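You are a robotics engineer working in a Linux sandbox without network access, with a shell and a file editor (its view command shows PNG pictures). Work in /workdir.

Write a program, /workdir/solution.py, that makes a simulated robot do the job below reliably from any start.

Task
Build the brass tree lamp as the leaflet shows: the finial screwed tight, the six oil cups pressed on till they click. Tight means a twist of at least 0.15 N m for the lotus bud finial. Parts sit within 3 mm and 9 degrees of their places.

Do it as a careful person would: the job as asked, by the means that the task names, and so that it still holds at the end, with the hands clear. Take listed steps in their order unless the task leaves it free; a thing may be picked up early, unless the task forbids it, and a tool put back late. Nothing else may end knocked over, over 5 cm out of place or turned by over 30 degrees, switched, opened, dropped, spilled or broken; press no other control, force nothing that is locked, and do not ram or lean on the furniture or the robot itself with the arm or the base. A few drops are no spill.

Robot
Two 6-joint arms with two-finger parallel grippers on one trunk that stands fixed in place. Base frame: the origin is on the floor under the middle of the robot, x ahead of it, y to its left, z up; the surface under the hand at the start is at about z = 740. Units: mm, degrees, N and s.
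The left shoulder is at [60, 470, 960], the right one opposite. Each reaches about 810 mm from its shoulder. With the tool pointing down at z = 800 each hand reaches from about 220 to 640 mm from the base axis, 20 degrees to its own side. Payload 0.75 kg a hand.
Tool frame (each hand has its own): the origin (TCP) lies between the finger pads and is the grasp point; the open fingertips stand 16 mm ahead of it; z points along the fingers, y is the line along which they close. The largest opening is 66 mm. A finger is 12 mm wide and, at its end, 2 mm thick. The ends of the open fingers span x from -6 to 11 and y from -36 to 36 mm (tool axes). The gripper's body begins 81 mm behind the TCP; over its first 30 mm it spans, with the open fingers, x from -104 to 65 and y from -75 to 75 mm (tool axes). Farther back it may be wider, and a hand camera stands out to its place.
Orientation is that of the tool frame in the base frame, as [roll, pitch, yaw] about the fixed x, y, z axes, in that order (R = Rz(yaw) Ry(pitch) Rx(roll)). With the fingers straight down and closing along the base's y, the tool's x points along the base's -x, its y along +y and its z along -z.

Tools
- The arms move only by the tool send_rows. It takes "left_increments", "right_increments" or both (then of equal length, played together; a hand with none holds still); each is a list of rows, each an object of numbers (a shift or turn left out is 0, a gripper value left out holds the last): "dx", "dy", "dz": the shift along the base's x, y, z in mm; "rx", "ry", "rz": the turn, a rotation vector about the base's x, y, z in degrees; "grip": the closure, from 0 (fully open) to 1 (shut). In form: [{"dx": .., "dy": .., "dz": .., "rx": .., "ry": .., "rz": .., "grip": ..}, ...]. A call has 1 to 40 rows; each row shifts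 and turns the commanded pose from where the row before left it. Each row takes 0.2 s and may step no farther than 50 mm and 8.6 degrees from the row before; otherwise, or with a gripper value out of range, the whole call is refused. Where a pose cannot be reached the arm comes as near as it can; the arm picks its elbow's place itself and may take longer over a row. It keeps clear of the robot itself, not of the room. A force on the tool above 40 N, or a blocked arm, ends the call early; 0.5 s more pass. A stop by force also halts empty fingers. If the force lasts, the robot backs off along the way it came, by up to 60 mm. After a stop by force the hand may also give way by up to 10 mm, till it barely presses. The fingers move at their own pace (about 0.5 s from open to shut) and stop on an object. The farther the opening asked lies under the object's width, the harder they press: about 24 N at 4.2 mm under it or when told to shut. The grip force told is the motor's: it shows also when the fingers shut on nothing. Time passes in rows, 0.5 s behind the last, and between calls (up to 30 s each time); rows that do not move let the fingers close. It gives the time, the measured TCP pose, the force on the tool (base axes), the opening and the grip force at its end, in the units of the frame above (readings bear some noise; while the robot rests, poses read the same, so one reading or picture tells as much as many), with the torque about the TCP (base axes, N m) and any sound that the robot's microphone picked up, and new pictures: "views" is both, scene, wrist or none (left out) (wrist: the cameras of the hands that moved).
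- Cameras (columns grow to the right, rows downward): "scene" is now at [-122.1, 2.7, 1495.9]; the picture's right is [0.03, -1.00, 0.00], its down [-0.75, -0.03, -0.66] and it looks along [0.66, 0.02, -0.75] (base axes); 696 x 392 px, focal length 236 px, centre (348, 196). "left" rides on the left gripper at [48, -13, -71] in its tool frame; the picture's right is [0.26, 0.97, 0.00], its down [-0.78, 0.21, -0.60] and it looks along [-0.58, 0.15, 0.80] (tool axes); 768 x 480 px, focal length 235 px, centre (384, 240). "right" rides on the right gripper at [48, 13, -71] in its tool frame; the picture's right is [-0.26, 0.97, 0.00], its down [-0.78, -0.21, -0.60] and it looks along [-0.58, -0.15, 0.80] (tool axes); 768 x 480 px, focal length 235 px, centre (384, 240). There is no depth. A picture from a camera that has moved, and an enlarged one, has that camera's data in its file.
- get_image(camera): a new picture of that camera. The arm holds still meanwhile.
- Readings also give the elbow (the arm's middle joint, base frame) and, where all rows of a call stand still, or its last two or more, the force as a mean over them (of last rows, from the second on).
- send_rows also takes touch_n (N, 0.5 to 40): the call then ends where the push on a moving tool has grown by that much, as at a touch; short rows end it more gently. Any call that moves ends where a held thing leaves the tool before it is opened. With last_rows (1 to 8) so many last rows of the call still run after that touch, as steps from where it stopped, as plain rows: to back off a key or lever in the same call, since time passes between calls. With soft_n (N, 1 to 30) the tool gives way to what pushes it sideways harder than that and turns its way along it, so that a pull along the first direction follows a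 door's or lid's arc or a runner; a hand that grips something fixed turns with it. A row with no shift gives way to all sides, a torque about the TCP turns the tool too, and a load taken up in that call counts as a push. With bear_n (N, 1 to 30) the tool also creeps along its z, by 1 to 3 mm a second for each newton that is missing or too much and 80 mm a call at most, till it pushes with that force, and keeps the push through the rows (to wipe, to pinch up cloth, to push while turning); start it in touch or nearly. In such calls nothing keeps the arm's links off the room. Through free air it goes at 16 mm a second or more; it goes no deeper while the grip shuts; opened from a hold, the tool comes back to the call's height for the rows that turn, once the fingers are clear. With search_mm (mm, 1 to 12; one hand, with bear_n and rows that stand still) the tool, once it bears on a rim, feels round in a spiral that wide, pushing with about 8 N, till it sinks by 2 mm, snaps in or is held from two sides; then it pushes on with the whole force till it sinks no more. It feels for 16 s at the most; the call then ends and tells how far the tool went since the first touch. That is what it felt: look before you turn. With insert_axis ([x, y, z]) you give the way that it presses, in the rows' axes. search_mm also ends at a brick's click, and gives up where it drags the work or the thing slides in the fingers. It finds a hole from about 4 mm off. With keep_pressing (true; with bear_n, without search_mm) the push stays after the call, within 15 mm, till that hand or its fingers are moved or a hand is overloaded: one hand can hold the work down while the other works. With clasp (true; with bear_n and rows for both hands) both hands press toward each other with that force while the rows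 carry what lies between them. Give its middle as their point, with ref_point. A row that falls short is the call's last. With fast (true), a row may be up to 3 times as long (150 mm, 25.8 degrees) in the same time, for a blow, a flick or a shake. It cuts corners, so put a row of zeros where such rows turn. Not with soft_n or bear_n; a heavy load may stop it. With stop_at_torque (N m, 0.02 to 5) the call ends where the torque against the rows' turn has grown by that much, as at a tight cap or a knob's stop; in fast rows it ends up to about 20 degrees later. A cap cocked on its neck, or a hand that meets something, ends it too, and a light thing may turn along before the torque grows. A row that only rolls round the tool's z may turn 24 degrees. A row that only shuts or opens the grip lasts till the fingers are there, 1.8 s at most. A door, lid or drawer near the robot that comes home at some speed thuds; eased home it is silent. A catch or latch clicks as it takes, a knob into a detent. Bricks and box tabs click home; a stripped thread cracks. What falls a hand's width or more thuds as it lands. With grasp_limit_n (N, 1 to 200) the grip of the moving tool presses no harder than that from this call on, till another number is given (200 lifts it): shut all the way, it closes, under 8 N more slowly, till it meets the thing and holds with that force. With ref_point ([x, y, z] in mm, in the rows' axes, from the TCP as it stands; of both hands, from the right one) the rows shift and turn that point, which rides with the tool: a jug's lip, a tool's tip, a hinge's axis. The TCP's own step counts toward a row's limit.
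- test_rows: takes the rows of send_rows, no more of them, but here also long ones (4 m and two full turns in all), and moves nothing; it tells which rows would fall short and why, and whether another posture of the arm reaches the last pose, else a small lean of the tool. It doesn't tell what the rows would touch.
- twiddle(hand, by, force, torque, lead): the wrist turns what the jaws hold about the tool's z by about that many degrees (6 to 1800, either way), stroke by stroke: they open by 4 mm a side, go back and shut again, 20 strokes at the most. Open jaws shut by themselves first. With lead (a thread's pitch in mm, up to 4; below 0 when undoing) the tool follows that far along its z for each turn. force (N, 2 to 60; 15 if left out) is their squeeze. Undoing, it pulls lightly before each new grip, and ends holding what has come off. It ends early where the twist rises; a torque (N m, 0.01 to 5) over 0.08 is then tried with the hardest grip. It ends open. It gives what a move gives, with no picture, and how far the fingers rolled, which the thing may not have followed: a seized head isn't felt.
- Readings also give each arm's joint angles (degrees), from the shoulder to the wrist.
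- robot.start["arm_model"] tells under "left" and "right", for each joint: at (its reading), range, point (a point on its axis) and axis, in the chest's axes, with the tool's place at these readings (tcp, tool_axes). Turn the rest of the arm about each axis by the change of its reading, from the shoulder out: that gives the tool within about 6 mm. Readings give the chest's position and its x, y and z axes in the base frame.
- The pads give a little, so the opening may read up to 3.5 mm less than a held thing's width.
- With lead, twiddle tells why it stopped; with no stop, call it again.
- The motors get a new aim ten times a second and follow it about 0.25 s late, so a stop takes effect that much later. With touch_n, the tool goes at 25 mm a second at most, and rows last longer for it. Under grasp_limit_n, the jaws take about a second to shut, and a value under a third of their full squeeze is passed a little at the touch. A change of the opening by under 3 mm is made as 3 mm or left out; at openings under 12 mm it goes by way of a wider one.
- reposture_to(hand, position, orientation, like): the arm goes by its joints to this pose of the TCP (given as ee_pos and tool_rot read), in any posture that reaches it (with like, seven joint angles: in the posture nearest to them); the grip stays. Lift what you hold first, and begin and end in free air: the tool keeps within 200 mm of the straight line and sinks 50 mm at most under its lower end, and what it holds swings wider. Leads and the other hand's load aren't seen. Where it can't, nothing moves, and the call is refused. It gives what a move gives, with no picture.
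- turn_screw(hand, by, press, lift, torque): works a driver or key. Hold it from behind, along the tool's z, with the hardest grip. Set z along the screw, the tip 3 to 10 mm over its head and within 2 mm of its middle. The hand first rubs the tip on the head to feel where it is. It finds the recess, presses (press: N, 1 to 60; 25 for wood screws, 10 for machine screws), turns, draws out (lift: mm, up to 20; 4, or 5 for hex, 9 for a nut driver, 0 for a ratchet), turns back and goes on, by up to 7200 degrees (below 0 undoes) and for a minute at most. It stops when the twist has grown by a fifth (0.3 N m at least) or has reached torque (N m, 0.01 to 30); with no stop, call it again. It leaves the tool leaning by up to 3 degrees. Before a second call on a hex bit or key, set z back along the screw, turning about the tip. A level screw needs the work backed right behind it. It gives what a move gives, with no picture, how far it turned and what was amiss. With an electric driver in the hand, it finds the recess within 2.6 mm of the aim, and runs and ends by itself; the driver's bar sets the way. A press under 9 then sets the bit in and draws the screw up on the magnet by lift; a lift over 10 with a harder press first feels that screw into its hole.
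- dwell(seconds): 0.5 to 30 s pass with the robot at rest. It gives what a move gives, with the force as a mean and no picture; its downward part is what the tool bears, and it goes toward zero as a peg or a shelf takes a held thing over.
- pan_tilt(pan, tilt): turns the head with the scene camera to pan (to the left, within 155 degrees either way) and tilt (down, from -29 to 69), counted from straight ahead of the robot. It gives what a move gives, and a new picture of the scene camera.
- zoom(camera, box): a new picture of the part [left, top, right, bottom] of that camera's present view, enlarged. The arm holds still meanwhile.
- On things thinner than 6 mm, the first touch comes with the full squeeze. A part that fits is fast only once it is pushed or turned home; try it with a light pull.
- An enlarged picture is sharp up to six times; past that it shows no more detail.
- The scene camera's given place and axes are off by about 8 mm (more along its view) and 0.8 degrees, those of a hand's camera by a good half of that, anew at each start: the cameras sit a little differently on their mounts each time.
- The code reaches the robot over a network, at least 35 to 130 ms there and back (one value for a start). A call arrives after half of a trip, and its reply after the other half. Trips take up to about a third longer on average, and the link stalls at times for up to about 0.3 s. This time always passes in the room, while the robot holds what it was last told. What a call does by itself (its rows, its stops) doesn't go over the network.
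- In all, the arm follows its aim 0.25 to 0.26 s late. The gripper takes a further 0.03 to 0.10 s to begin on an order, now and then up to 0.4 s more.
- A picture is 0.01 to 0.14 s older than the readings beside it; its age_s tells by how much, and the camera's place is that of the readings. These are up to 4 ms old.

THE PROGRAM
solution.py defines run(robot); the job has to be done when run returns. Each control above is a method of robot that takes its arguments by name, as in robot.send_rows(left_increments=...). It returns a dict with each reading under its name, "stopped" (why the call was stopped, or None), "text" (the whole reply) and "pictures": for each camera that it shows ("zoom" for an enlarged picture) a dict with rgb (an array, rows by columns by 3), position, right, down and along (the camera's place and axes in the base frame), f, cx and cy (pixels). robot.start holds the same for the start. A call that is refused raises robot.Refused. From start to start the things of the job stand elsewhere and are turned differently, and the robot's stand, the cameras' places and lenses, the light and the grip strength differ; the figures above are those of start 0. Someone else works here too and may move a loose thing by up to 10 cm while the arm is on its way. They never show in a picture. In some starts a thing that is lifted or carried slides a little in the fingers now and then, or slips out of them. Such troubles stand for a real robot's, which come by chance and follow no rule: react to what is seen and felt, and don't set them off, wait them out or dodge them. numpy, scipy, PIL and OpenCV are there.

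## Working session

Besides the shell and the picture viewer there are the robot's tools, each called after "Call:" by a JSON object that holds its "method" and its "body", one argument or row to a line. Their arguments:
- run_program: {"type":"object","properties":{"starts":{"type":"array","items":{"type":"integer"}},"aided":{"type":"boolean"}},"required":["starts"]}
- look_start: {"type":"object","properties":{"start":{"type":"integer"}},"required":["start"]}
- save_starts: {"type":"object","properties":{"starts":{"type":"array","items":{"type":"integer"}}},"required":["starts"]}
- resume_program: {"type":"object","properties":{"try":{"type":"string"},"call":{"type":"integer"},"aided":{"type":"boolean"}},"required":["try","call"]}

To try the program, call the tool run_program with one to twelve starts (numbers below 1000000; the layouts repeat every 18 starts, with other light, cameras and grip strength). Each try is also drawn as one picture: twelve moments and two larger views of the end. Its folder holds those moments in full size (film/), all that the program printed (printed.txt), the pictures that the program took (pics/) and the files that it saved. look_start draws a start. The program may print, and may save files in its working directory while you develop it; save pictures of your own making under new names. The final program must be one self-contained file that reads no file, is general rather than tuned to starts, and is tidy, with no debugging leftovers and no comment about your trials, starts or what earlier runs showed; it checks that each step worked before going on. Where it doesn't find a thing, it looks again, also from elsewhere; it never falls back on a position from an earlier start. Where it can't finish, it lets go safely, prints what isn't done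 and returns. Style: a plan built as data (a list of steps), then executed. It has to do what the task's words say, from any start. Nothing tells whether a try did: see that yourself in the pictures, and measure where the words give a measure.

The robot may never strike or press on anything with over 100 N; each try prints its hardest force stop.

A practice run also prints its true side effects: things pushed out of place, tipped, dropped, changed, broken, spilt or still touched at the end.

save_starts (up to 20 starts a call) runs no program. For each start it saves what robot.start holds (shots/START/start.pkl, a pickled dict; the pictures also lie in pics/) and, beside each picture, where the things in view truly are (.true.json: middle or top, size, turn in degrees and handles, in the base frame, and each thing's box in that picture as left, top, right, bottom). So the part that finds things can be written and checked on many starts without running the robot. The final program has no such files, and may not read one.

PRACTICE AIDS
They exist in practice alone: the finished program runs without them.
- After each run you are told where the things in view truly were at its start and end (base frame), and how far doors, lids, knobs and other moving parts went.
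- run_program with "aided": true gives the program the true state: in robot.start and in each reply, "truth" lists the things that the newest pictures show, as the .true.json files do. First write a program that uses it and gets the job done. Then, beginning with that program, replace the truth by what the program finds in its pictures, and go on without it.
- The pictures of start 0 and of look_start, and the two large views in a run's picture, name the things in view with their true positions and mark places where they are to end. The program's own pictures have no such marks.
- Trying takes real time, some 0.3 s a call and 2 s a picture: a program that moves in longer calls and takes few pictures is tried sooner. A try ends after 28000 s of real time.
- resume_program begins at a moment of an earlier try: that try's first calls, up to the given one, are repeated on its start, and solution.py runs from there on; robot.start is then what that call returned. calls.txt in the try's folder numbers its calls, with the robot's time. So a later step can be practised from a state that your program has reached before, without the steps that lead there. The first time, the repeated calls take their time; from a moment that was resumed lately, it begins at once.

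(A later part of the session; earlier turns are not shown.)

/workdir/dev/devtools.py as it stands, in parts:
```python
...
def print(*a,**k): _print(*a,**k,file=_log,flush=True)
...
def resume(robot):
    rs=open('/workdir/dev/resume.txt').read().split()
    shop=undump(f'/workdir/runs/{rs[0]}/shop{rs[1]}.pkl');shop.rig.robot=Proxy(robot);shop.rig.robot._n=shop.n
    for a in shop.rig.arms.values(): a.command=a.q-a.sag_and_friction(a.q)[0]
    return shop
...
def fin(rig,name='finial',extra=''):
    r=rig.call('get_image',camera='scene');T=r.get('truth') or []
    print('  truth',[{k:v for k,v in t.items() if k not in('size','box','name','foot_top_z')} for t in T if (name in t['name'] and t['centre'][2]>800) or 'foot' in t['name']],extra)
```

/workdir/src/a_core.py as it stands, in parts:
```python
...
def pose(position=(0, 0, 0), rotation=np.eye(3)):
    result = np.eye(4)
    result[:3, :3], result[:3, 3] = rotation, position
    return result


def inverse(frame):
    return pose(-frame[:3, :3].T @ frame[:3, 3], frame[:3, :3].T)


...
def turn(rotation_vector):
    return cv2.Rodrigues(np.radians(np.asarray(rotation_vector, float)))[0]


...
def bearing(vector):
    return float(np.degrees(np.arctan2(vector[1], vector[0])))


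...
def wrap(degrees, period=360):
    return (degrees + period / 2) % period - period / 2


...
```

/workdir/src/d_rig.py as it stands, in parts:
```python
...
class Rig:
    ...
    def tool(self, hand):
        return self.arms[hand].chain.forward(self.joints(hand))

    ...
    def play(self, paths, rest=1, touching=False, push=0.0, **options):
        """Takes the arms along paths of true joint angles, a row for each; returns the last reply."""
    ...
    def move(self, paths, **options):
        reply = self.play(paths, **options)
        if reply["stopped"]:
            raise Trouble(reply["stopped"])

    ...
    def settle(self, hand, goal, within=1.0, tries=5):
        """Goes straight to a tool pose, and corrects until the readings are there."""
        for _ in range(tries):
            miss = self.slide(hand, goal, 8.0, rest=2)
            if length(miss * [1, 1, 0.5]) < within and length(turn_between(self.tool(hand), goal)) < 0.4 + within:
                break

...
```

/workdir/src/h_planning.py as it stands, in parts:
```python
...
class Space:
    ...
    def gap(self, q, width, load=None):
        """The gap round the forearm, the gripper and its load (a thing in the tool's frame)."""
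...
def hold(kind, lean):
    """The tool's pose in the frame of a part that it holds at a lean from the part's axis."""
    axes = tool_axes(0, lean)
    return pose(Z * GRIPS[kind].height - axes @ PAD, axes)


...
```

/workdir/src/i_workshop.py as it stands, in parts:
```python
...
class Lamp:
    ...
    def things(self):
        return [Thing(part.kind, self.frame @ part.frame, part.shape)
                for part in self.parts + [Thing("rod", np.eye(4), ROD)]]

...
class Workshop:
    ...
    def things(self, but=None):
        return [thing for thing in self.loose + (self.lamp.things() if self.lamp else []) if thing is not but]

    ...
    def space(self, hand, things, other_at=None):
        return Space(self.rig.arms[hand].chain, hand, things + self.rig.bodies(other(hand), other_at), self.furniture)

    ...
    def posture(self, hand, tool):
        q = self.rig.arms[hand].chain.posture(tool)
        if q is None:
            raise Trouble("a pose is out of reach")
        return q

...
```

```bash
cd /workdir && cat src/j_skills.py; cat dev/devtools.py dev/exp7.py dev/exp9.py dev/exp10.py; cat build.py lg dev/ed.py
```

```text
# ---------------------------------------------------------------- taking parts up and putting them down

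class Fetch(namedtuple("Fetch", "cost thing take via")):
    """How a part is taken; via: where it is put down to be taken anew, or None."""

    def __lt__(self, other):
        return self.cost < other.cost


def following(tool, old, new):
    """A tool pose, moved along with a part; a round part's spin doesn't count."""
    rotation = turn_between(old.frame, new.frame) if old.kind in PEG_REACH \
        else np.degrees(np.cross(old.frame[:3, 2], new.frame[:3, 2]))
    return shifted(turned(tool, rotation, old.middle), new.middle - old.middle)


def look_closely(shop, thing):
    """Refines where a loose part lies; if it isn't there as believed, takes note of what is seen instead."""
    others = shop.things(but=thing)
    views = shop.close_ups(thing.middle[None], thing.shape.radius + 14)
    if DEBUG: [snap(shop.rig,f'{shop.rig.robot._n}_{v.camera}',v,things=[(thing.kind,thing.frame)]) for v in views]
    fit = rest_fit(thing, views, others, shop.mat)
    if DEBUG: print('   closely',thing.kind,[v.camera for v in views],fit.thing.middle.round(1),(fit.thing.middle-thing.middle).round(1),round(fit.thing.tilt,1),round(fit.support,2),fit.sought,round(fit.merit))
    if fit.support < 0.4:
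        shop.loose.remove(thing)
        raise Trouble(f"the {thing.kind} is not where it was")
    thing.frame = fit.thing.frame


def squared_up(load):
    """A part's pose in the tool's frame, once the pads have centred it between them."""
    axis = load.frame[:3, 2]
    frame = turned(load.frame, np.degrees(np.cross(axis, axis * [1, 0, 1])), load.middle)
    if load.kind in PEG_REACH:
        frame = turned(frame, np.degrees(np.cross(frame[:3, 0], frame[:3, 0] * [1, 0, 1])), load.middle)
    return Thing(load.kind, shifted(frame, -Y * apply(frame, Z * GRIPS[load.kind].height)[1]))


def check_grip(shop, hand):
    load = shop.loads[hand]
    if not -5 < shop.rig.arms[hand].width - GRIPS[load.kind].width < 3:
        raise Trouble(f"the {load.kind} is not properly in the fingers")


def take(shop, thing, option):
    rig, hand, tool, believed = shop.rig, option.hand, option.tool, Thing(thing.kind, thing.frame)
    shop.go_home(other(hand))
    shop.go(hand, shop.posture(hand, backed(tool, STANDOFF)))
    rig.grip(hand, GRIPS[thing.kind].opening)
    for far in (STANDOFF, 18):
        rig.settle(hand, backed(tool, far), 3.0)
        look_closely(shop, thing)
        tool = following(option.tool, believed, thing)
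    rig.settle(hand, backed(tool, 7), 1.5)
    rig.settle(hand, tool, 1.0)
    shop.loose.remove(thing)
    shop.loads[hand] = squared_up(Thing(thing.kind, inverse(rig.tool(hand)) @ thing.frame))
    rig.grip(hand, 0)
    if DEBUG: print('   gripped',rig.arms[hand].width,(inverse(rig.tool(hand)) @ thing.frame-shop.loads[hand].frame)[:3,3])
    check_grip(shop, hand)
    rig.slide(hand, shifted(tool, Z * 20), 6.0, rest=0)
    rig.slide(hand, shifted(backed(tool, STANDOFF), Z * 10))
    check_grip(shop, hand)


def free_places(shop, kind, rest, others, hands):
    """Poses in which a part can be left on the mat; those with room round them and in easy reach come first."""
    mat, shape = shop.mat, SHAPES[kind]
    taken = KDTree(np.concatenate([thing.points() for thing in others + shop.blind()])[:, :2])
    yaws = range(0, 180, 20) if kind in PEG_REACH else range(0, 360, 30) if rest else [0]
    spots = table_points(15.0, MAT).reshape(-1, 3)
    spots = spots[(mat.inset(spots) > 30) & (taken.query(spots[:, :2])[0] > 45)]
    reach = np.max([np.linalg.norm((spots - shop.rig.arms[hand].chain.shoulder)[:, :2], axis=1) for hand in hands], axis=0)
    places, overhang = [], 0.7 * PEG_REACH.get(kind, 0)
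    for yaw in yaws:
        axes = turn(Z * yaw) @ turn(Y * rest)
        flat = ((shape.corners - shape.middle) @ axes.T)[:, :2]
        outlines = spots[:, None, :2] + flat[np.unique((flat / 8).round(), axis=0, return_index=True)[1]]
        room = np.minimum(taken.query(outlines)[0].min(axis=1), 3 * (mat.inset(outlines).min(axis=1) + overhang))
        merit = np.minimum(room, 60) - np.maximum(np.abs(reach - 480) - 60, 0) / 4
        places += [(worth, yaw, spot, axes) for worth, gap, spot in zip(merit, room, spots) if gap > 14]
    given = []
    for _, yaw, spot, axes in sorted(places, key=lambda place: -place[0]):
        if all(yaw != other_yaw or length(spot - other_spot) > 50 for other_yaw, other_spot in given):
            given.append((yaw, spot))
            yield Thing(kind, mat.lay(shape, spot, axes))


def best_few(options):
    """Keys of each hand's least awkward options, at leans that differ."""
    keys = []
    for hand, lean in sorted(options, key=options.get):
        others = [other_lean for other_hand, other_lean in keys if other_hand == hand]
        if len(others) < 4 and all(abs(lean - other_lean) >= 15 for other_lean in others):
            keys.append((hand, lean))
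    return keys


def relay(shop, spaces, thing, rest, takes, goals):
    """A way to put a part down so that it can be taken up again with one of the goals' grasps."""
    takes = {(hand, lean): option for (hand, lean), option in takes.items() if abs(abs(lean) - rest) < 65}
    firsts, seconds, found = best_few(takes), best_few(goals), []
    hands = {hand for hand, _ in firsts[:1] + seconds[:1]}
    places = free_places(shop, thing.kind, rest, shop.things(but=thing), hands) if firsts and seconds else []
    for place in islice(places, 90):
        gets = table_options(spaces, place, seconds, [0])
        puts = table_options(spaces, place, firsts, [0]) if gets else {}
        onward = min([gets[key].cost + goals[key].cost for key in gets], default=0)
        found += [min(Fetch(takes[key].cost + puts[key].cost + onward, thing, takes[key], place)
                      for key in puts)] if puts else []
        if len(found) == 5:
            break
    return min(found, default=None)


def choose(shop, seat):
    """Which loose part of the seat's kind to take, how, and where to put it down if it has to be taken anew."""
    every = [(hand, lean) for hand in HANDS for lean in leans(seat.kind)]
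    seats = seat_options(shop.spaces(shop.lamp.things()), seat, every)
    candidates = []
    for thing in sorted((thing for thing in shop.loose if thing.kind == seat.kind),
                        key=lambda thing: length(thing.middle - seat.frame[:3, 3])):
        spaces = shop.spaces(shop.things(but=thing))
        takes = table_options(spaces, thing, seats)
        if DEBUG: print('  choose',thing.kind,thing.middle.round(),{k[0][0]+str(k[1]):(round(takes[k].cost,1),round(seats[k].cost,1),round(seats[k].above)) for k in takes})
        if takes:
            return min(Fetch(takes[key].cost + 1.5 * seats[key].cost, thing, takes[key], None) for key in takes)
        candidates.append((thing, spaces))
    upright = {key: Option(abs(key[1]) / 30, key[0], None, 0) for key in every if 30 <= key[1] <= 60}
    for thing, spaces in candidates:
        takes = table_options(spaces, thing, every)
        lying = SHAPES[thing.kind].rests[1][0]
        for rest, goals in [(0, seats)] + [(lying, seats), (lying, upright)] * (thing.tilt > 45):
            fetch = relay(shop, spaces, thing, rest, takes, goals)
            if fetch:
                if DEBUG: print('  relay',thing.kind,thing.middle.round(),fetch.take.hand,round(fetch.cost,1),fetch.via.middle.round(),round(fetch.via.tilt),round(bearing(fetch.via.frame[:3,0])))
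                return fetch
    raise Trouble(f"no {seat.kind} can be brought to its place")


def put_down(shop, hand, places):
    """Leaves the held part at the first of some places that the hand can get to."""
    rig, load = shop.rig, shop.loads[hand]
    space, opening = shop.space(hand, shop.things()), GRIPS[load.kind].opening
    for place in places:
        option = min(Option(space.strain([backed(tool, far) for far in (0, 18, STANDOFF)], opening, least=3), hand, tool, 0)
                     for tool in (frame @ inverse(load.frame) for frame in alike(place)))
        if option.cost < np.inf:
            break
    else:
        raise Trouble(f"there is no place to put the {load.kind} down")
    shop.go(hand, shop.posture(hand, shifted(backed(option.tool, STANDOFF), Z * 5)))
    rig.slide(hand, shifted(option.tool, Z * 20))
    rig.settle(hand, shifted(option.tool, Z * 6), 2.0)
    check_grip(shop, hand)
    rig.slide(hand, shifted(option.tool, -Z), 3.0, touching=True, rest=2)
    shop.loose.append(Thing(load.kind, shop.mat.lay(load.shape, shop.held(hand).middle, place.frame[:3, :3])))
    shop.loads[hand] = None
    rig.grip(hand, opening)
    rig.slide(hand, backed(option.tool, STANDOFF))


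# ---------------------------------------------------------------- putting parts on the lamp

def plan_seating(shop, hand, seat):
    """The best way to seat the part as the hand now holds it."""
    space, load = shop.space(hand, shop.things()), shop.loads[hand]
    option = min(seat_option(space, seat, frame @ inverse(load.frame)) for frame in seat.frames())
    if option.cost == np.inf:
        raise Trouble(f"the {seat.kind} can't be seated as it is held")
    return option


def load_doubt(shop, hand):
    """The pads keep a part centred and square; it may have slid and pivoted between them."""
    return doubt([2.0, 0.7, 2.0], [0.5, 2.5, 0.5], shop.rig.tool(hand)[:3, :3])


def sight_load_on_rod(shop, hand):
    """Measures how the held part stands to the rod."""
    held = shop.held(hand)
    views = shop.close_ups(np.array([held.middle, apply(shop.lamp.frame, Z * (ROD_TOP - 60))]),
                           min(held.shape.radius, 70) + 5)
    if DEBUG: [snap(shop.rig,f'{shop.rig.robot._n}_{v.camera}',v,things=[(held.kind,held.frame)]) for v in views]
    fit = shop.fit_lamp(views, more=[(held, load_doubt(shop, hand))], reaches=(4, 2.5, 1.5, 1.0))
    if DEBUG: print('   load',held.kind,round(fit.support,2),np.sqrt(np.diag(fit.covariance))[:12].round(1))
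    shop.loads[hand] = Thing(held.kind, inverse(shop.rig.tool(hand)) @ fit.thing.frame)


def thread(shop, hand, step):
    """Lowers the held part down the rod."""
    rig, seat = shop.rig, step.seat(shop.lamp)
    option = plan_seating(shop, hand, seat)
    place = inverse(shop.lamp.frame) @ option.tool @ shop.loads[hand].frame

    def tool_at(height):
        return shifted(shop.lamp.frame @ place @ inverse(shop.loads[hand].frame), Z * height)

    shop.go(hand, shop.posture(hand, tool_at(seat.rise + HOVER)))
    for height in (HOVER - 4, 3):
        rig.settle(hand, tool_at(seat.rise + height), 1.5 if height > 3 else 0.7)
        check_grip(shop, hand)
        sight_load_on_rod(shop, hand)
    rig.settle(hand, tool_at(seat.rise + 1), 0.7)
    for height in [seat.rise - 10, seat.rise - 22] + list(np.arange(seat.rise - 40, option.above + 12, -35)) + [option.above + 1]:
        if height > option.above:
            lag = rig.slide(hand, tool_at(height), 4.0 if height > seat.rise - 45 else 9.0, touching=True, rest=2)[2]
            if DEBUG: tell(rig,'foot',seat.kind.split()[0] if seat.kind in PEG_REACH else seat.kind)
            if lag > 14:
                raise Trouble(f"the {seat.kind} sticks on the rod")
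    rig.grip(hand, GRIPS[seat.kind].opening)
    shop.lamp.parts.append(Thing(seat.kind, place))
    shop.loads[hand] = None
    rig.slide(hand, withdrawn(rig.tool(hand)))


class Step(namedtuple("Step", "kind skill height yaw side", defaults=(0, 0))):
    """A part, how it is put on, and the height of its underside over that of the foot."""

    def seat(self, lamp):
        frame = lamp.frame @ pose(Z * self.height, turn(Z * self.yaw))
        return Seat(self.kind, frame, ROD_TOP - self.height, max(ROD_SHOULDER - 25 - self.height, 0))


PLAN = [
    Step("drip plate", thread, 32),
    Step("bead", thread, 50),
    Step("long arm", thread, 76),
    Step("bead", thread, 92),
    Step("middle arm", thread, 118, 90),
    Step("bead", thread, 134),
    Step("short arm", thread, 160),
    Step("bead", thread, 176),
    Step("top bowl", thread, 202),
]
import sys,os,pickle,time,json,traceback
sys.path.insert(0,'/workdir/dev')
from proxy import Proxy
np.set_printoptions(precision=2,suppress=True,linewidth=200)
START=int(os.getcwd().split('start')[-1].split('_')[0])
_log=open('log.txt','w');_print=print
def print(*a,**k): _print(*a,**k,file=_log,flush=True)
def cached_rig(robot):
    rig=Rig(Proxy(robot));rig.calibration.joints,rig.calibration.mounts=pickle.load(open(f'/workdir/runs/007_start{START}/cal.pkl','rb'));return rig
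def snap(rig,name,view,**kw):
    if view is not None: pickle.dump(dict({k:x for k,x in view.__dict__.items() if k not in('robot','brass')},qs={h:rig.joints(h) for h in HANDS},tools={h:rig.tool(h) for h in HANDS},widths={h:rig.arms[h].width for h in HANDS},**kw),open(f'v_{name}.pkl','wb'))
    else: print('no view',name)
    return view
def go(rig,pace=1,**goals):
    r=rig.play({h:rig.sweep(h,[rig.arms[h].chain.solutions(t)[0] for t in (T if isinstance(T,list) else [T])],pace) for h,T in goals.items()})
    if r['stopped']: print('STOPPED',r['stopped'])
    return r
def P(x,y,z,az,lean,roll=0): return pose([x,y,z],tool_axes(az,lean)@turn(Z*roll))
def true_things():
    T={}
    for c in ['scene','left','right']:
        for t in json.load(open(f'/workdir/shots/{START%18}/pics/000_{c}.true.json'))['things']: T[(t['name'],tuple(t['centre']))]=t
    return list(T.values())
def tell(rig,*names):
    r=rig.call('get_image',camera='scene');T=r.get('truth') or []
    if isinstance(T,dict): T=T.get('things') or T.get('scene') or T
    out=[t for t in T if any(n in t['name'] for n in names)]
    print('  truth',[(t['name'][-9:],t['centre'],t['yaw'],t['tilt']) for t in out if 'foot' in t['name'] or t['centre'][2]>770]);return out
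def brief(r): return {k:v for k,v in r.items() if k not in('pictures','text','truth') and not any(s in k for s in('joint','elbow','chest','head','ee_pos','tool_rot','time_s')) and v is not None}
def qs(rig,h,T): return rig.arms[h].chain.solutions(T)[0].round()
def where(rig,name,near):
    T=[t for t in rig.call('get_image',camera='scene')['truth'] if name in t['name']];return min(T,key=lambda t:length(np.subtract(t['centre'],near)))
DEBUG=1
def dump(shop,name='shop'):
    r=shop.rig.robot;shop.rig.robot=None
    class Pk(pickle.Pickler):
        def persistent_id(s,o):
            if isinstance(o,type) and o.__module__==Shape.__module__: return 'c:'+o.__name__
            if isinstance(o,Shape):
                for k,v in SHAPES.items():
                    if v is o: return 's:'+k
    with open(name+'.pkl','wb') as f: Pk(f).dump(shop)
    shop.rig.robot=r
def undump(fn):
    class U(pickle.Unpickler):
        def persistent_load(s,p): return globals()[p[2:]] if p[0]=='c' else SHAPES[p[2:]]
    return U(open(fn,'rb')).load()
def resume(robot):
    rs=open('/workdir/dev/resume.txt').read().split()
    shop=undump(f'/workdir/runs/{rs[0]}/shop{rs[1]}.pkl');shop.rig.robot=Proxy(robot);shop.rig.robot._n=shop.n
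    for a in shop.rig.arms.values(): a.command=a.q-a.sag_and_friction(a.q)[0]
    return shop
def save_shop(shop,name): shop.n=shop.rig.robot._n;dump(shop,f'shop{name}');print('SAVED',name,'call',shop.n,'cpu',round(time.process_time()))
def fin(rig,name='finial',extra=''):
    r=rig.call('get_image',camera='scene');T=r.get('truth') or []
    print('  truth',[{k:v for k,v in t.items() if k not in('size','box','name','foot_top_z')} for t in T if (name in t['name'] and t['centre'][2]>800) or 'foot' in t['name']],extra)
def run(robot):
    rs=open('/workdir/dev/resume.txt').read().split()
    if rs:
        shop=undump(f'/workdir/runs/{rs[0]}/shop{rs[1]}.pkl');shop.rig.robot=Proxy(robot);first=int(rs[1]);shop.rig.robot._n=shop.n
    else:
        shop=Workshop(Proxy(robot));shop.set_up();first=0
        pickle.dump((shop.rig.calibration.joints,shop.rig.calibration.mounts),open('cal.pkl','wb'))
    for i,step in list(enumerate(PLAN))[first:]:
        shop.n=shop.rig.robot._n;dump(shop,f'shop{i}');print('STEP',i,step.kind,'call',shop.rig.robot._n,'cpu',round(time.process_time()))
        for attempt in range(5):
            try:
                shop.refresh();f=choose(shop,step.seat(shop.lamp));h=f.take.hand
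                take(shop,f.thing,f.take)
                if f.via: put_down(shop,h,[f.via]);shop.go_home(h);continue
                step.skill(shop,h,step);shop.go_home(h);break
            except Trouble as t:
                print('TROUBLE',t)
                if any(shop.loads.values()): return
                shop.park()
        else: return
    shop.n=shop.rig.robot._n;dump(shop,f'shop{i+1}');print('END call',shop.rig.robot._n)
def sweeps(space,frame,grip,width):
    spins=np.arange(0,-720,-7.5);best=[];run=[]
    Q=[space.chain.posture(frame@pose(rotation=turn(Z*s))@grip) for s in spins[:48]]
    Q=[q if q is not None and space.gap(q,width)>5 else None for q in Q]
    for s,q in zip(spins,Q+Q):
        run=[] if q is None else run+[(s,q)] if run and np.abs(q-run[-1][1]).max()<25 else [(s,q)]
        if len(run)>len(best): best=run
    return best
def run(robot):
    shop=resume(robot);rig=shop.rig
    seat=Seat('finial',shop.lamp.frame@pose(Z*218),12,0)
    for h in HANDS:
        print(h,{l:7.5*len(sweeps(shop.space(h,shop.things()),shifted(seat.frame,Z*6),hold('finial',l),43)) for l in range(0,100,10)})
    shop.refresh();f=choose(shop,seat);h=f.take.hand;take(shop,f.thing,f.take)
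    grip=inverse(shop.loads[h].frame);S=sweeps(shop.space(h,shop.things()),shifted(seat.frame,Z*6),grip,43);print(len(S),S[0],S[-1],angle(-grip[:3,2],Z))
    def at(z,s): return shop.lamp.frame@pose(Z*z,turn(Z*s))@inverse(shop.loads[h].frame)
    s0=S[1][0];shop.go(h,shop.posture(h,at(244,s0)))
    for z in (240,234):
        rig.settle(h,at(z,s0),1.0);sight_load_on_rod(shop,h);fin(rig)
    rig.settle(h,at(232,s0),0.8);fin(rig);save_shop(shop,'A')
    for z in (229,226,223,220,217,214):
        r=rig.play({h:rig.line(h,at(z,s0),2)},touching=True,rest=2);fin(rig,extra=(z,(shop.held(h).frame[:3,3]-shop.lamp.frame[:3,3]).round(1),r[h+'_force'],r.get('heard')))
    save_shop(shop,'B')
    for s,_ in S[3:-1:2]:
        r=rig.play({h:rig.line(h,at(216,s),20)},touching=True,rest=2);fin(rig,extra=(s,(shop.held(h).frame[:3,3]-shop.lamp.frame[:3,3]).round(1),r[h+'_force'],r[h+'_ft_torque'],r.get('heard')))
    snap(rig,f'{rig.robot._n}_own',rig.zoom(h,shop.held(h).middle[None],35),things=[])
    rig.grip(h,43);fin(rig);save_shop(shop,'C')
def sweeps(space,frame,grip,width):
    spins=np.arange(0,-720,-7.5);best=[];run=[]
    Q=[space.chain.posture(frame@pose(rotation=turn(Z*s))@grip) for s in spins[:48]]
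    Q=[q if q is not None and space.gap(q,width)>5 else None for q in Q]
    for s,q in zip(spins,Q+Q):
        run=[] if q is None else run+[(s,q)] if run and np.abs(q-run[-1][1]).max()<25 else [(s,q)]
        if len(run)>len(best): best=run
    return best
def run(robot):
    shop=resume(robot);rig=shop.rig;h='right';shop.loads[h]=None
    grip=hold('finial',50);S=sweeps(shop.space(h,shop.things()),shop.lamp.frame@pose(Z*222),grip,43);print(len(S),S[0][0],S[-1][0])
    def at(z,s): return shop.lamp.frame@pose(Z*z,turn(Z*s))@grip
    def arc(z,ss): return [rig.arms[h].chain.posture(at(z,s)) for s in ss]
    ss=[s for s,_ in S];z=223.6
    for k in range(26):
        rig.move({h:arc(z,ss[::-1][(2 if k==0 else 1):])});rig.settle(h,at(z,ss[0]),1.0,3)
        if k in(16,19): save_shop(shop,f'K{k}')
        w=rig.grip(h,0,grasp_limit_n=10)
        r=rig.play({h:arc(z-2,ss[1:])},touching=True,rest=1,stop_at_torque=0.3)
        e=(rig.tool(h)@inverse(grip))[:3,3]-shop.lamp.frame[:3,3]
        fin(rig,extra=(k,w,e.round(1),r[h+'_force'],r[h+'_ft_torque'],r.get('heard'),r['stopped'] and r['stopped'][:90],round(wrap(bearing((rig.tool(h)@inverse(grip))[:3,0])-bearing(shop.lamp.frame[:3,0])-ss[0]))))
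        if r['stopped']:
            here=ss[0]+wrap(bearing((rig.tool(h)@inverse(grip))[:3,0])-bearing(shop.lamp.frame[:3,0])-ss[0]);rig.grip(h,43);rig.move({h:arc(z,[s for s in ss if s<here] or ss[-1:])})
        else: rig.grip(h,43)
        z=max(z-0.27,218)
    save_shop(shop,'D')
import sys,glob,re
src=''.join(open(f).read() for f in sorted(glob.glob('/workdir/src/*.py')))
if len(sys.argv)>1:
    src+='\n'+open('/workdir/dev/devtools.py').read()+'\n'+open('/workdir/dev/'+sys.argv[1]+'.py').read()
else:
    src=''.join(l for l in src.splitlines(True) if 'DEBUG' not in l)
open('/workdir/solution.py','w').write(src)
#!/bin/bash
sed 's/np.float64//g; s/np.int64//g; s/array//g; s/  */ /g' /workdir/runs/$1*/log.txt | cut -c1-${2:-260}
def sub(f,a,b,n=1):
    f='/workdir/src/'+[x for x in __import__('os').listdir('/workdir/src') if x.startswith(f)][0]
    s=open(f).read(); assert a in s,(f,a); open(f,'w').write(s.replace(a,b,n))
```

```bash
cd /workdir && cat dev/base.py dev/lay.py dev/t7.py dev/t24.py dev/t25.py dev/proxy.py dev/show.py; ls runs; ./lg 021 250 | tail -30
```

```text
import sys,glob,pickle,json,time
sys.path.insert(0,'/workdir/dev')
for _f in sorted(glob.glob('/workdir/src/*.py')): exec(compile(open(_f).read(),_f,'exec'))
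from proxy import load
np.set_printoptions(precision=2,suppress=True,linewidth=200)
import os
if os.path.exists("/workdir/m.png") and "keep" not in sys.argv: os.remove("/workdir/m.png")
def save(fn,im): cv2.imwrite('/workdir/'+fn,np.ascontiguousarray(np.clip(im[...,::-1] if im.ndim==3 else im,0,255).astype('u1')))
def rd(r,h): return pose(r[h+'_ee_pos'],Rotation.from_euler('xyz',r[h+'_tool_rot'],degrees=True).as_matrix())
def truth(start):
    T={}
    for c in ['scene','left','right']:
        for t in json.load(open(f'/workdir/shots/{start%18}/pics/000_{c}.true.json'))['things']: T[(t['name'],tuple(t['centre']))]=t
    return list(T.values())
def views_of(L):
    ch={h:Chain(h,L[0]['r']) for h in HANDS};V=[];last=None;gains={c:white_balance([p['rgb']]) for c,p in L[0]['r']['pictures'].items()}
    for e in L:
        if 'r' not in e: continue
        if 'left_ee_pos' in e['r']: last=e['r']
        for c,p in e['r']['pictures'].items():
            cam=e['kw']['camera'] if c=='zoom' else c
            q=None if cam=='scene' else ch[cam].nearest(rd(last,cam),np.delete(last[cam+'_joint angles'],2)*ch[cam].signs)
            v=View(cam,p,gains[cam],q);v.zoom=c=='zoom';v.n=e['n'];v.file=p['file'];v.reading=last;V.append(v)
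    return ch,V
def grid(ims,cols):
    h=max(i.shape[0] for i in ims);w=max(i.shape[1] for i in ims);o=np.zeros((h*((len(ims)+cols-1)//cols),w*cols,3),'u1')
    for k,i in enumerate(ims):
        i=np.dstack([i]*3) if i.ndim==2 else i
        o[k//cols*h:k//cols*h+i.shape[0],k%cols*w:k%cols*w+i.shape[1]]=np.clip(i,0,255)
    return o
def snaps(run,pat='*'):
    out={}
    for f in sorted(glob.glob(f'/workdir/runs/{run}/v_{pat}.pkl')):
        v=View.__new__(View);v.__dict__=pickle.load(open(f,'rb'));v.rgb=v.rgb.astype('f4');out[f.split('/v_')[1][:-4]]=v
    return out
from scipy.optimize import least_squares
KIND={'tree lamp foot':'foot','brass drip plate':'drip plate','brass spacer bead':'bead','long cross arm':'long arm','middle cross arm':'middle arm','short cross arm':'short arm','brass top bowl':'top bowl','lotus bud finial':'finial','brass oil cup':'cup'}
def draw(v,things,size=None,crop=None,colour=(255,0,255)):
    im=np.clip((v.rgb/255)**.8*255,0,255).astype('u1');k=2;im=cv2.resize(im,None,fx=k,fy=k)
    for t in things:
        m=fill(np.zeros(im.shape[:2],'u1'),(p*k for _,p in hulls(t,v)));cv2.drawContours(im,cv2.findContours(m,cv2.RETR_LIST,cv2.CHAIN_APPROX_NONE)[0],-1,colour if t.kind not in('gripper','links') else (0,255,255),1)
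    if crop is not None:
        c=v.project(crop[0])*k;r=crop[1]*v.focal/v.depth(crop[0])*k;M=np.array([[1,0,-c[0]+r],[0,1,-c[1]+r]])*size/(2*r)
        return cv2.warpAffine(im,M,(size,size),flags=cv2.INTER_AREA)
    return im if size is None else cv2.resize(im,size,interpolation=cv2.INTER_AREA)
class Replay:
    """a Rig fed from a log"""
    def __init__(s,run):
        s.L=load(run);s.start=s.L[0]['r'];s.rig=Rig(s);f=f'/workdir/runs/{run}/cal.pkl'
        s.rig.calibration.joints,s.rig.calibration.mounts=pickle.load(open(f if os.path.exists(f) else f'/workdir/runs/007_{run[4:]}/cal.pkl','rb'));s.V=[]
        for e in s.L[1:]:
            if 'r' not in e: continue
            if 'left_ee_pos' in e['r']: [a.read(e['r']) for a in s.rig.arms.values()]
            for c,p in e['r']['pictures'].items():
                v=s.rig.view(e['kw']['camera'] if c=='zoom' else c,p);v.n=e['n'];v.zoom=c=='zoom';v.tools={h:s.rig.tool(h) for h in HANDS};s.V.append(v)
def loadsnaps(run,n0,n1=None):
    d=glob.glob(f'/workdir/runs/{run}*')[0];out=[];st=load(run,rgb=False)[0]['r'];ch={h:Chain(h,st) for h in HANDS}
    for f in sorted(glob.glob(d+'/v_*.pkl'),key=lambda f:int(f.split('/v_')[1].split('_')[0])):
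        n=int(f.split('/v_')[1].split('_')[0])
        if n0<=n<=(n1 or n0):
            v=View.__new__(View);v.__dict__=pickle.load(open(f,'rb'));v.n=n;v.robot=[]
            for h in HANDS:
                e,w,t=ch[h].links(v.qs[h]);v.robot+=[Thing('gripper',t,gripper(h,round(v.widths[h]))),Thing('links',np.eye(4),Shape([tube(ch[h].shoulder,e,42),tube(e,w,42)]))]
            v.things=[Thing(k,f) for k,f in v.things];out.append(v)
    return out
def undump(run,i):
    class U(pickle.Unpickler):
        def persistent_load(s,p): return globals()[p[2:]] if p[0]=='c' else SHAPES[p[2:]]
    return U(open(glob.glob(f'/workdir/runs/{run}*/shop{i}.pkl')[0],'rb')).load()
from base import *
def true_thing(t):
    k=KIND[t['name']];sh=SHAPES[k]
    if k=='foot': return Thing(k,pose([*t['centre'][:2],749],turn(Z*t['yaw'])))
    if k in PEG_REACH: R=turn(Z*t['yaw'])
    elif t['tilt']>30: R=turn(Z*t['yaw'])@turn(Y*t['tilt'])
    elif t['tilt']>3: R=turn(X*t['tilt'])
    else: R=turn(Z*t['yaw'])
    return Thing(k,pose(t['centre']-R@sh.middle,R))
class Stub: pass
def fake_shop(s):
    r=Stub();r.start=pickle.load(open(f'/workdir/shots/{s}/start.pkl','rb'));shop=Workshop(r);T=[true_thing(t) for t in truth(s)]
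    v=shop.rig.lenses['scene'];shop.mat=Mat([v]);shop.leaflet=[]
    c=shop.mat.centre;fx=c[0]+shop.mat.half.min()+30
    shop.leaflet=[np.array([[fx+b,c[1]+e,h] for e in(-200,200) for b,h in((-5,TABLE),(45,985),(250,TABLE))])]
    shop.furniture=Shape([block((0,1200),(-900,900),(600,TABLE)),PLATFORM,shop.mat.piece]+shop.leaflet)
    shop.lamp=Lamp([t for t in T if t.kind=='foot'][0].frame);shop.loose=[t for t in T if t.kind!='foot'];shop.choose_homes()
    return shop
STACK=[('drip plate',32,0),('bead',50,0),('long arm',76,0),('bead',92,0),('middle arm',118,90),('bead',134,0),('short arm',160,0),('bead',176,0),('top bowl',202,0),('finial',218,0)]
from lay import *
DEBUG=0
for s in map(int,sys.argv[1:]):
  t0=time.time();shop=fake_shop(s);f0=shop.lamp.frame
  yaw=max((0,90),key=lambda y:abs((f0@pose(rotation=turn(Z*y)))[1,0]));shop.lamp.frame=f0@pose(rotation=turn(Z*yaw));out=[]
  for k,h,y in STACK[:-1]:
    seat=Step(k,None,h,y).seat(shop.lamp);o=k.split()[0][:2]+':'
    try:
      for i in range(4):
        f=choose(shop,seat);shop.loose.remove(f.thing);o+=f"{f.take.hand[0]}{angle(-f.take.tool[:3,2],f.thing.frame[:3,2]):.0f}"+('^' if f.take.above else '')+'(%.0f)'%f.cost
        if f.via is None: break
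        shop.loose.append(f.via);o+='>'
    except Trouble as e: o+='FAIL'
    out.append(o);shop.lamp.parts.append(Thing(k,pose(Z*h,turn(Z*y))))
  print(s,'%.0fs'%(time.time()-t0),' '.join(out),flush=True)
from lay import *
for s in map(int,sys.argv[1:]):
  shop=fake_shop(s);shop.loose=[];f0=shop.lamp.frame
  print(s,f0[:2,3],shop.mat.centre.round(),(2*shop.mat.half).round())
  for yaw in sorted((0,90),key=lambda y:-abs((f0@pose(rotation=turn(Z*y)))[1,0])):
    shop.lamp=Lamp(f0@pose(rotation=turn(Z*yaw)));out=[]
    shop.lamp.parts+=[Thing(k,pose(Z*h,turn(Z*y))) for k,h,y in STACK]
    for k,h,y in STACK[2:8:2]:
      for sd in sorted((1,-1),key=lambda sd:-sd*(shop.lamp.frame[:3,:3]@heading(y))[0]):
        loc=pose(Z*(h+16)+sd*PEG_REACH[k]*heading(y));seat=Seat('cup',shop.lamp.frame@loc,9,0)
        o=seat_options(shop.spaces(shop.things()),seat,[(h_,l) for h_ in HANDS for l in range(-30,121,15)])
        out.append(' '.join(f"{h_[0]}{min(l)}..{max(l)}" for h_ in HANDS if (l:=[b for a,b in o if a==h_]))+'(%.1f)'%min([x.cost for x in o.values()]+[99]))
        shop.lamp.parts.append(Thing('cup',loc))
    print('   %4d'%wrap(bearing(shop.lamp.frame[:3,0]),180),' | '.join(out),flush=True)
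from lay import *
s=int(sys.argv[1]);shop=fake_shop(s);shop.loose=[];f0=shop.lamp.frame
yaw=max((0,90),key=lambda y:abs((f0@pose(rotation=turn(Z*y)))[1,0]))
shop.lamp=Lamp(f0@pose(rotation=turn(Z*(yaw+float(sys.argv[2])))))
shop.lamp.parts+=[Thing(k,pose(Z*h,turn(Z*y))) for k,h,y in STACK]
loc=max((pose(Z*134+sd*79.5*Y) for sd in(1,-1)),key=lambda l:(shop.lamp.frame@l)[0,3]);c=(shop.lamp.frame@loc)[:3,3];print(c,shop.leaflet[0][0])
sp=shop.spaces(shop.things())
for h in HANDS[:1] if c[1]>-10 else HANDS[1:]:
  print(h,'az',np.arange(45,125,5))
  for lean in range(30,121,10):
    row=[]
    for az in np.arange(45,125,5)*-SIDE[h]:
      t=pose(c,turn(Z*az))@hold('cup',lean);g=[]
      for dz in (0,23):
        S=sp[h].chain.solutions(shifted(t,Z*dz))
        if S: g.append((sp[h].gap(S[0],45),sp[h].chain.comfortable(S[0]),S[0]))
      row.append('   . ' if len(g)<2 else '%4.0f'%min(g[0][0],g[1][0])+(' ' if g[0][1] and g[1][1] else '*'))
    print('%4d'%lean,''.join(row))
import pickle, time, cv2, os, numpy as np
class Proxy:
    """records every call and its pictures (own/NNN_cam.png)"""
    def __init__(s,robot):
        s._r=robot;s.start=robot.start;s.Refused=robot.Refused;s._f=open('log.pkl','wb');s._n=0;os.makedirs('own',exist_ok=True);s._rec('start',{},robot.start,0)
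    def _rec(s,name,kw,r,dt):
        r=dict(r);pics=r.get('pictures') or {};r['pictures']={}
        for c,p in pics.items():
            fn='own/%04d_%s.png'%(s._n,c);cv2.imwrite(fn,np.ascontiguousarray(p['rgb'][...,::-1]),[cv2.IMWRITE_PNG_COMPRESSION,1]);r['pictures'][c]=dict(p,rgb=fn)
        pickle.dump(dict(n=s._n,name=name,kw=kw,r=r,dt=dt),s._f);s._f.flush()
    def note(s,name,**kw): pickle.dump(dict(n=s._n,name=name,note=kw),s._f);s._f.flush()
    def __getattr__(s,name):
        fn=getattr(s._r,name)
        def call(**kw):
            t=time.time();r=fn(**kw);s._n+=1;s._rec(name,kw,r,time.time()-t);return r
        return call
def load(run,rgb=True):
    import glob
    d=sorted(glob.glob(f'/workdir/runs/{run}')+glob.glob(f'/workdir/runs/{run}_*'))[0];L=[]
    with open(d+'/log.pkl','rb') as f:
        while True:
            try: L.append(pickle.load(f))
            except (EOFError,pickle.UnpicklingError): break
    nums=iter(sorted({f[:3] for f in os.listdir(d+'/pics')})) if os.path.isdir(d+'/pics') else None
    for e in L:
        pics=e.get('r',{}).get('pictures',{})
        if pics and not os.path.isdir(d+'/own'): k=next(nums)
        for p in pics.values():
            p['file']=d+'/'+p['rgb'] if p['rgb'].startswith('own') else d+'/pics/'+k+p['rgb'][3:]
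            if rgb: p['rgb']=cv2.imread(p['file'])[...,::-1].copy()
    return L
from base import *
V=loadsnaps(sys.argv[1],int(sys.argv[2]),int(sys.argv[3]));w=int(sys.argv[4]) if len(sys.argv)>4 else 440
print([(v.n,v.camera) for v in V])
save('m.png',grid([draw(v,v.things,(w,w*5//8)) for v in V],1320//w))
002_start5
003_start5
004_start5
005_start1
005_start5
006_start1
006_start2
006_start3
006_start5
007_start10
007_start16
007_start3
007_start5
008_start5
009_start5
010_start5
011_start5
012_start5
013_start5
014_start5
014_start7
015_start5
016_start5
017_start5
018_start5
019_start16
019_start2
019_start5
019_start7
020_start5
021_start5
SAVED K16 call 713 cpu 2
 truth [{'centre': [529.0, 3.0, 864.0], 'yaw': -111.0, 'tilt': 0}, {'centre': [529.0, 3.0, 991.0], 'yaw': 100.0, 'tilt': 0}] (16, 26.8, ([ 0.8, 0.9, 215.2]), [-2.1, -4.4, -0.5], [0.01, -0.08, 0.09], None, None, -97)
 slide [-0.6 0.6 -1.3] [0.2 0.1 0.3] {'rest': 2} 
 slide [-0.4 0.6 -0.3] [0.2 0.1 0.2] {'rest': 2} 
 truth [{'centre': [529.0, 3.0, 864.0], 'yaw': -111.0, 'tilt': 0}, {'centre': [529.0, 3.0, 991.0], 'yaw': 7.0, 'tilt': 0}] (17, 26.5, ([ 1.8, 0.6, 220.5]), [-0.8, -4.2, -0.4], [0.05, 0.0, 0.08], None, None, -97)
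 slide [0.5 0.6 1.5] [ 0.3 -0.1 0.4] {'rest': 2} 
 slide [-0.3 -0.4 -0.8] [-0.2 0.1 0.4] {'rest': 2} 
 truth [{'centre': [529.0, 3.0, 864.0], 'yaw': -111.0, 'tilt': 0}, {'centre': [529.0, 3.0, 991.0], 'yaw': -83.0, 'tilt': 0}] (18, 26.8, ([ 1.1, 0.8, 218.5]), [1.0, -2.3, -0.4], [-0.04, -0.02, 0.11], None, None, -97)
 slide [-0.7 -1. -0.7] [ 0.2 -0.1 0.4] {'rest': 2} 
 slide [ 1.3 -0.3 0.8] [-0. 0.2 0.2] {'rest': 2} 
 slide [-0.7 0.5 -3.3] [-0.1 0.4 0.1] {'rest': 2} 
SAVED K19 call 735 cpu 3
 truth [{'centre': [529.0, 3.0, 864.0], 'yaw': -111.0, 'tilt': 0}, {'centre': [529.0, 3.0, 991.0], 'yaw': -171.0, 'tilt': 0}] (19, 26.8, ([ 0.5, 0.7, 216.1]), [-0.3, -3.8, 0.0], [0.07, -0.02, 0.11], None, None, -97)
 slide [0.4 0.8 1. ] [ 0.1 -0.2 0.4] {'rest': 2} 
 slide [-1. 0.4 -0.5] [0. 0.2 0.4] {'rest': 2} 
 slide [-0.2 0. -1.2] [0.1 0.1 0. ] {'rest': 2} 
 truth [{'centre': [529.0, 3.0, 864.0], 'yaw': -111.0, 'tilt': 0}, {'centre': [529.0, 3.0, 990.0], 'yaw': 98.0, 'tilt': 0}] (20, 26.5, ([ 0.4, 0.3, 218.3]), [1.7, -1.5, -0.8], [0.08, -0.06, 0.12], None, None, -97)
 slide [-0.4 0.4 0.9] [ 0.1 -0. 0.2] {'rest': 2} 
 truth [{'centre': [529.0, 3.0, 864.0], 'yaw': -111.0, 'tilt': 0}, {'centre': [529.0, 3.0, 990.0], 'yaw': 10.0, 'tilt': 0}] (21, 26.5, ([ -0.3, 0.7, 213.4]), [-0.6, -3.3, -0.3], [0.05, -0.03, 0.11], None, None, -97)
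 slide [1.4 0.4 0.6] [ 0.2 -0.2 -0.2] {'rest': 2} 
 slide [-0.6 -0.8 -6.5] [-0.3 0.3 0.2] {'rest': 2} 
 slide [-0.6 0.1 -0.3] [0.1 0.2 0.1] {'rest': 2} 
 truth [{'centre': [529.0, 3.0, 864.0], 'yaw': -111.0, 'tilt': 0}, {'centre': [529.0, 3.0, 990.0], 'yaw': -78.0, 'tilt': 0}] (22, 26.5, ([ 0.3, 0.9, 218.2]), [-0.9, -3.9, 0.2], [0.08, -0.03, 0.14], None, None, -97)
 slide [-0.4 0.1 0.1] [ 0.3 -0. 0.4] {'rest': 2} 
 truth [{'centre': [529.0, 2.0, 864.0], 'yaw': -111.0, 'tilt': 0}, {'centre': [528.0, 2.0, 990.0], 'yaw': -105.0, 'tilt': 0}] (23, 26.5, ([ 1.3, 0.3, 213.8]), [-0.2, -2.1, 0.5], [0.07, -0.06, 0.12], None, None, -97)
 slide [-0.2 -0.1 -0.5] [0.1 0. 0.3] {'rest': 2} 
 truth [{'centre': [529.0, 3.0, 864.0], 'yaw': -111.0, 'tilt': 0}, {'centre': [529.0, 3.0, 990.0], 'yaw': -107.0, 'tilt': 0}] (24, 26.5, ([ 0.9, 0.5, 216.4]), [-0.4, -4.2, -0.6], [0.02, -0.08, 0.13], None, None, -97)
 slide [-0.1 0. 0.5] [0.2 0.1 0. ] {'rest': 2} 
 truth [{'centre': [529.0, 3.0, 864.0], 'yaw': -111.0, 'tilt': 0}, {'centre': [529.0, 3.0, 990.0], 'yaw': -110.0, 'tilt': 0}] (25, 26.5, ([ 1.4, 0.3, 216.9]), [-0.5, -2.6, 0.2], [0.11, -0.05, 0.1], None, None, -97)
SAVED D call 779 cpu 3
```

View /workdir/start0/pics/000_scene.png

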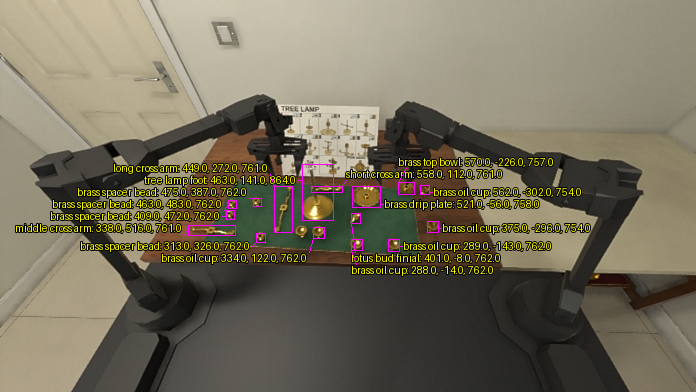

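```bash
cd /workdir && cat > dev/exp11.py <<'EOF'
def sweeps(space,frame,grip,width):
    spins=np.arange(0,-720,-7.5);best=[];run=[]
    Q=[space.chain.posture(frame@pose(rotation=turn(Z*s))@grip) for s in spins[:48]]
    Q=[q if q is not None and space.gap(q,width)>5 else None for q in Q]
    for s,q in zip(spins,Q+Q):
        run=[] if q is None else run+[(s,q)] if run and np.abs(q-run[-1][1]).max()<25 else [(s,q)]
        if len(run)>len(best): best=run
    return best
def run(robot):
    shop=resume(robot);rig=shop.rig;h='right';shop.loads[h]=None
    grip=hold('finial',50);S=sweeps(shop.space(h,shop.things()),shop.lamp.frame@pose(Z*222),grip,43);print(len(S),S[0][0],S[-1][0])
    def at(z,s): return shop.lamp.frame@pose(Z*z,turn(Z*s))@grip
    def arc(z,ss): return [rig.arms[h].chain.posture(at(z,s)) for s in ss]
    def here(): return ss[0]+wrap(bearing((rig.tool(h)@inverse(grip))[:3,0])-bearing(shop.lamp.frame[:3,0])-ss[0])
    ss=[s for s,_ in S];z=219.5
    for k,(g,thr) in enumerate([(10,.04),(10,.08),(15,.12),(24,.12),(24,.16),(10,.16),(10,.16),(10,.16),(10,.16),(10,.16),(10,.12),(10,.08),(10,.2),(15,.2),(15,.25),(15,.3),(24,.3),(24,.4),(24,.5)]):
        if k: rig.move({h:arc(z,[s for s in ss[::-1] if s>here()+1] or ss[:1])});rig.settle(h,at(z,ss[0]),1.0,3)
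        w=rig.grip(h,0,grasp_limit_n=g)
        r=rig.play({h:arc(z-2,ss[1:])},touching=True,rest=1,stop_at_torque=thr)
        e=(rig.tool(h)@inverse(grip))[:3,3]-shop.lamp.frame[:3,3]
        fin(rig,extra=(g,thr,w,r[h+'_gripper_force'],e.round(1),r[h+'_ft_torque'],r.get('heard'),r['stopped'] and r['stopped'][:150],round(here()-ss[0])))
        rig.grip(h,43)
        z=max(z-0.27,218)
EOF
echo "021_start5 K16" > dev/resume.txt; python3 build.py exp11; grep -n "" runs/021_start5/calls.txt | sed -n '710,716p' | cut -c1-200
```

```text
710:710 862.8 s get_image
711:711 863.8 s send_rows
712:712 867.4 s send_rows
713:713 868.5 s send_rows
714:714 870.9 s send_rows
715:715 874.4 s send_rows
716:716 874.5 s get_image
```

Call:
{"method": "resume_program", "body": {
  "try": "021_start5",
  "call": 713,
  "aided": true
}}

```text
start 5: the program ran to its end; ended at 1126 s after 131 calls; force stops 0; side effects: none; picture: runs/022_start5/film.png
truly, at the start (base frame, mm): tree lamp foot middle [529.0, 3.0, 864.0], turned -111.0 degrees; brass drip plate middle [590.0, -155.0, 758.0], turned -90.0 degrees; brass spacer bead middle [579.0, 367.0, 762.0], turned 76.0 degrees; long cross arm middle [510.0, 145.0, 761.0], turned 0.0 degrees; brass spacer bead middle [454.0, 306.0, 762.0], turned -139.0 degrees; middle cross arm middle [525.0, 215.0, 761.0], turned 0.0 degrees; brass spacer bead middle [497.0, 360.0, 762.0], turned -101.0 degrees; short cross arm middle [605.0, 294.0, 761.0], turned 179.0 degrees; brass spacer bead middle [349.0, 269.0, 762.0], turned 77.0 degrees; brass top bowl middle [584.0, -285.0, 757.0], turned 18.0 degrees; lotus bud finial middle [584.0, -368.0, 762.0], turned -72.0 degrees; brass oil cup middle [416.0, -393.0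, 755.0], turned 0.0 degrees; brass oil cup middle [466.0, -262.0, 762.0], turned 42.0 degrees; brass oil cup middle [473.0, -402.0, 754.0], turned -101.0 degrees; brass oil cup middle [468.0, -189.0, 762.0], turned -30.0 degrees; brass oil cup middle [389.0, -17.0, 762.0], turned -154.0 degrees
truly, at the end (base frame, mm): tree lamp foot middle [517.0, -20.0, 864.0], turned -146.0 degrees; brass drip plate middle [517.0, -20.0, 790.0], turned -18.0 degrees; brass spacer bead middle [517.0, -19.0, 896.0], turned -48.0 degrees; long cross arm middle [517.0, -20.0, 837.0], turned 34.0 degrees; brass spacer bead middle [517.0, -19.0, 812.0], turned -60.0 degrees; middle cross arm middle [518.0, -20.0, 879.0], turned -57.0 degrees; brass spacer bead middle [517.0, -19.0, 938.0], turned -31.0 degrees; short cross arm middle [517.0, -20.0, 921.0], turned -147.0 degrees; brass spacer bead middle [518.0, -21.0, 854.0], turned 86.0 degrees; brass top bowl middle [517.0, -19.0, 959.0], turned 51.0 degrees; lotus bud finial middle [517.0, -20.0, 990.0], turned -160.0 degrees; brass oil cup middle [466.0, -262.0, 762.0], turned 42.0 degrees; brass oil cup middle [473.0, -402.0, 754.0], turned -101.0 degrees; brass oil cup middle [468.0, -189.0, 762.0], turned -30.0 degrees; brass oil cup middle [389.0, -17.0, 762.0], turned -154.0 degrees; brass oil cup middle [393.0, -187.0, 762.0], turned -166.0 degrees
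```

```bash
cd /workdir && ./lg 022 400 | grep -v slide | sed "s/'centre': //g; s/'tilt': //g; s/'yaw': //g"
```

```text
14 -337.5 -435.0
 truth [{[529.0, 3.0, 864.0], -111.0, 0}, {[529.0, 3.0, 991.0], 107.0, 0}] (10, 0.04, 26.8, 8.6, ([ 2.8, 1. , 210.7]), [0.08, -0.04, 0.09], None, None, -97)
 truth [{[529.0, 3.0, 864.0], -111.0, 0}, {[529.0, 3.0, 991.0], 8.0, 0}] (10, 0.08, 26.2, 8.0, ([ 0.3, 0.9, 215.7]), [0.06, -0.03, 0.06], None, None, -97)
 truth [{[529.0, 3.0, 864.0], -111.0, 0}, {[529.0, 3.0, 991.0], -83.0, 0}] (15, 0.12, 26.5, 13.8, ([ 1.7, 0.6, 220. ]), [-0.01, 0.05, 0.09], None, None, -97)
 truth [{[529.0, 3.0, 864.0], -111.0, 0}, {[529.0, 3.0, 991.0], -175.0, 0}] (24, 0.12, 26.5, 23.3, ([ 1. , 0.8, 218.8]), [0.1, -0.02, 0.15], None, None, -97)
 truth [{[529.0, 3.0, 864.0], -111.0, 0}, {[529.0, 3.0, 990.0], 94.0, 0}] (24, 0.16, 26.5, 22.3, ([ 0.9, 0.4, 219.2]), [0.09, -0.07, 0.13], None, None, -97)
 truth [{[529.0, 3.0, 864.0], -111.0, 0}, {[529.0, 3.0, 990.0], 8.0, 0}] (10, 0.16, 26.8, 8.3, ([ 0.8, 0.4, 217.8]), [0.08, -0.03, 0.12], None, None, -97)
 truth [{[529.0, 3.0, 864.0], -111.0, 0}, {[529.0, 3.0, 990.0], -80.0, 0}] (10, 0.16, 26.5, 8.8, ([ 1. , 0.5, 221.9]), [0.05, -0.06, 0.2], None, None, -97)
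 truth [{[529.0, 3.0, 864.0], -111.0, 0}, {[529.0, 3.0, 990.0], -102.0, 0}] (10, 0.16, 26.5, 9.2, ([ 0.5, 0.7, 221.6]), [-0.02, 0.0, 0.18], None, None, -97)
 truth [{[529.0, 3.0, 864.0], -111.0, 0}, {[529.0, 3.0, 990.0], -104.0, 0}] (10, 0.16, 26.2, 9.1, ([ -0. , 0.6, 216.8]), [0.04, -0.04, 0.18], None, None, -97)
 truth [{[529.0, 3.0, 864.0], -111.0, 0}, {[529.0, 3.0, 990.0], -108.0, 0}] (10, 0.16, 26.5, 7.5, ([ -0.2, 0.5, 217.7]), [0.05, -0.03, 0.11], None, None, -97)
 truth [{[529.0, 3.0, 864.0], -111.0, 0}, {[529.0, 3.0, 990.0], -109.0, 0}] (10, 0.12, 26.5, 8.1, ([ 0.4, 0.4, 216.9]), [0.06, -0.02, 0.12], None, None, -97)
 truth [{[529.0, 3.0, 864.0], -111.0, 0}, {[528.0, 2.0, 990.0], -111.0, 0}] (10, 0.08, 26.5, 8.8, ([ 0.3, -0.1, 214.9]), [0.09, -0.01, 0.12], None, None, -97)
 truth [{[529.0, -6.0, 864.0], -120.0, 0}, {[529.0, -6.0, 990.0], -120.0, 0}] (10, 0.2, 26.5, 10.0, ([ 7. , -8.8, 211.3]), [0.18, -0.04, 0.2], None, None, -98)
 truth [{[524.0, -13.0, 865.0], -132.0, 1}, {[523.0, -12.0, 991.0], -145.0, 1}] (15, 0.2, 24.0, 14.3, ([ 13.3, -16. , 219.9]), [-0.12, 0.01, 0.17], None, None, -99)
 truth [{[515.0, -16.0, 867.0], -143.0, 3}, {[512.0, -10.0, 993.0], -157.0, 3}] (15, 0.25, 21.2, 13.9, ([ 15.6, -15.5, 226.8]), [-0.1, 0.03, 0.14], None, None, -99)
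 truth [{[516.0, -18.0, 866.0], -143.0, 2}, {[513.0, -14.0, 992.0], -157.0, 2}] (15, 0.3, 0.0, 20.0, ([ 18.2, -18.9, 234. ]), [0.06, 0.23, 0.25], None, None, -99)
 truth [{[515.0, -18.0, 866.0], -143.0, 2}, {[512.0, -14.0, 992.0], -157.0, 2}] (24, 0.3, 0.0, 23.8, ([ 19.1, -19.9, 232.2]), [0.08, 0.21, 0.29], None, None, -99)
 truth [{[517.0, -22.0, 864.0], -144.0, 0}, {[517.0, -21.0, 990.0], -158.0, 0}] (24, 0.4, 0.5, 5.5, ([ 26.1, -27.6, 231.5]), [0.04, 0.02, 0.2], None, 'stopped in row 15 (right hand): the held thing left the tool; the commanded pose is now the measured one', -100)
 truth [{[517.0, -20.0, 864.0], -146.0, 0}, {[517.0, -19.0, 990.0], -160.0, 0}] (24, 0.5, 19.2, 10.3, ([ 25.3, -24.4, 232.9]), [0.06, 0.06, 0.25], None, 'stopped in row 14 (right hand): the held thing left the tool; the commanded pose is now the measured one', -100)
```

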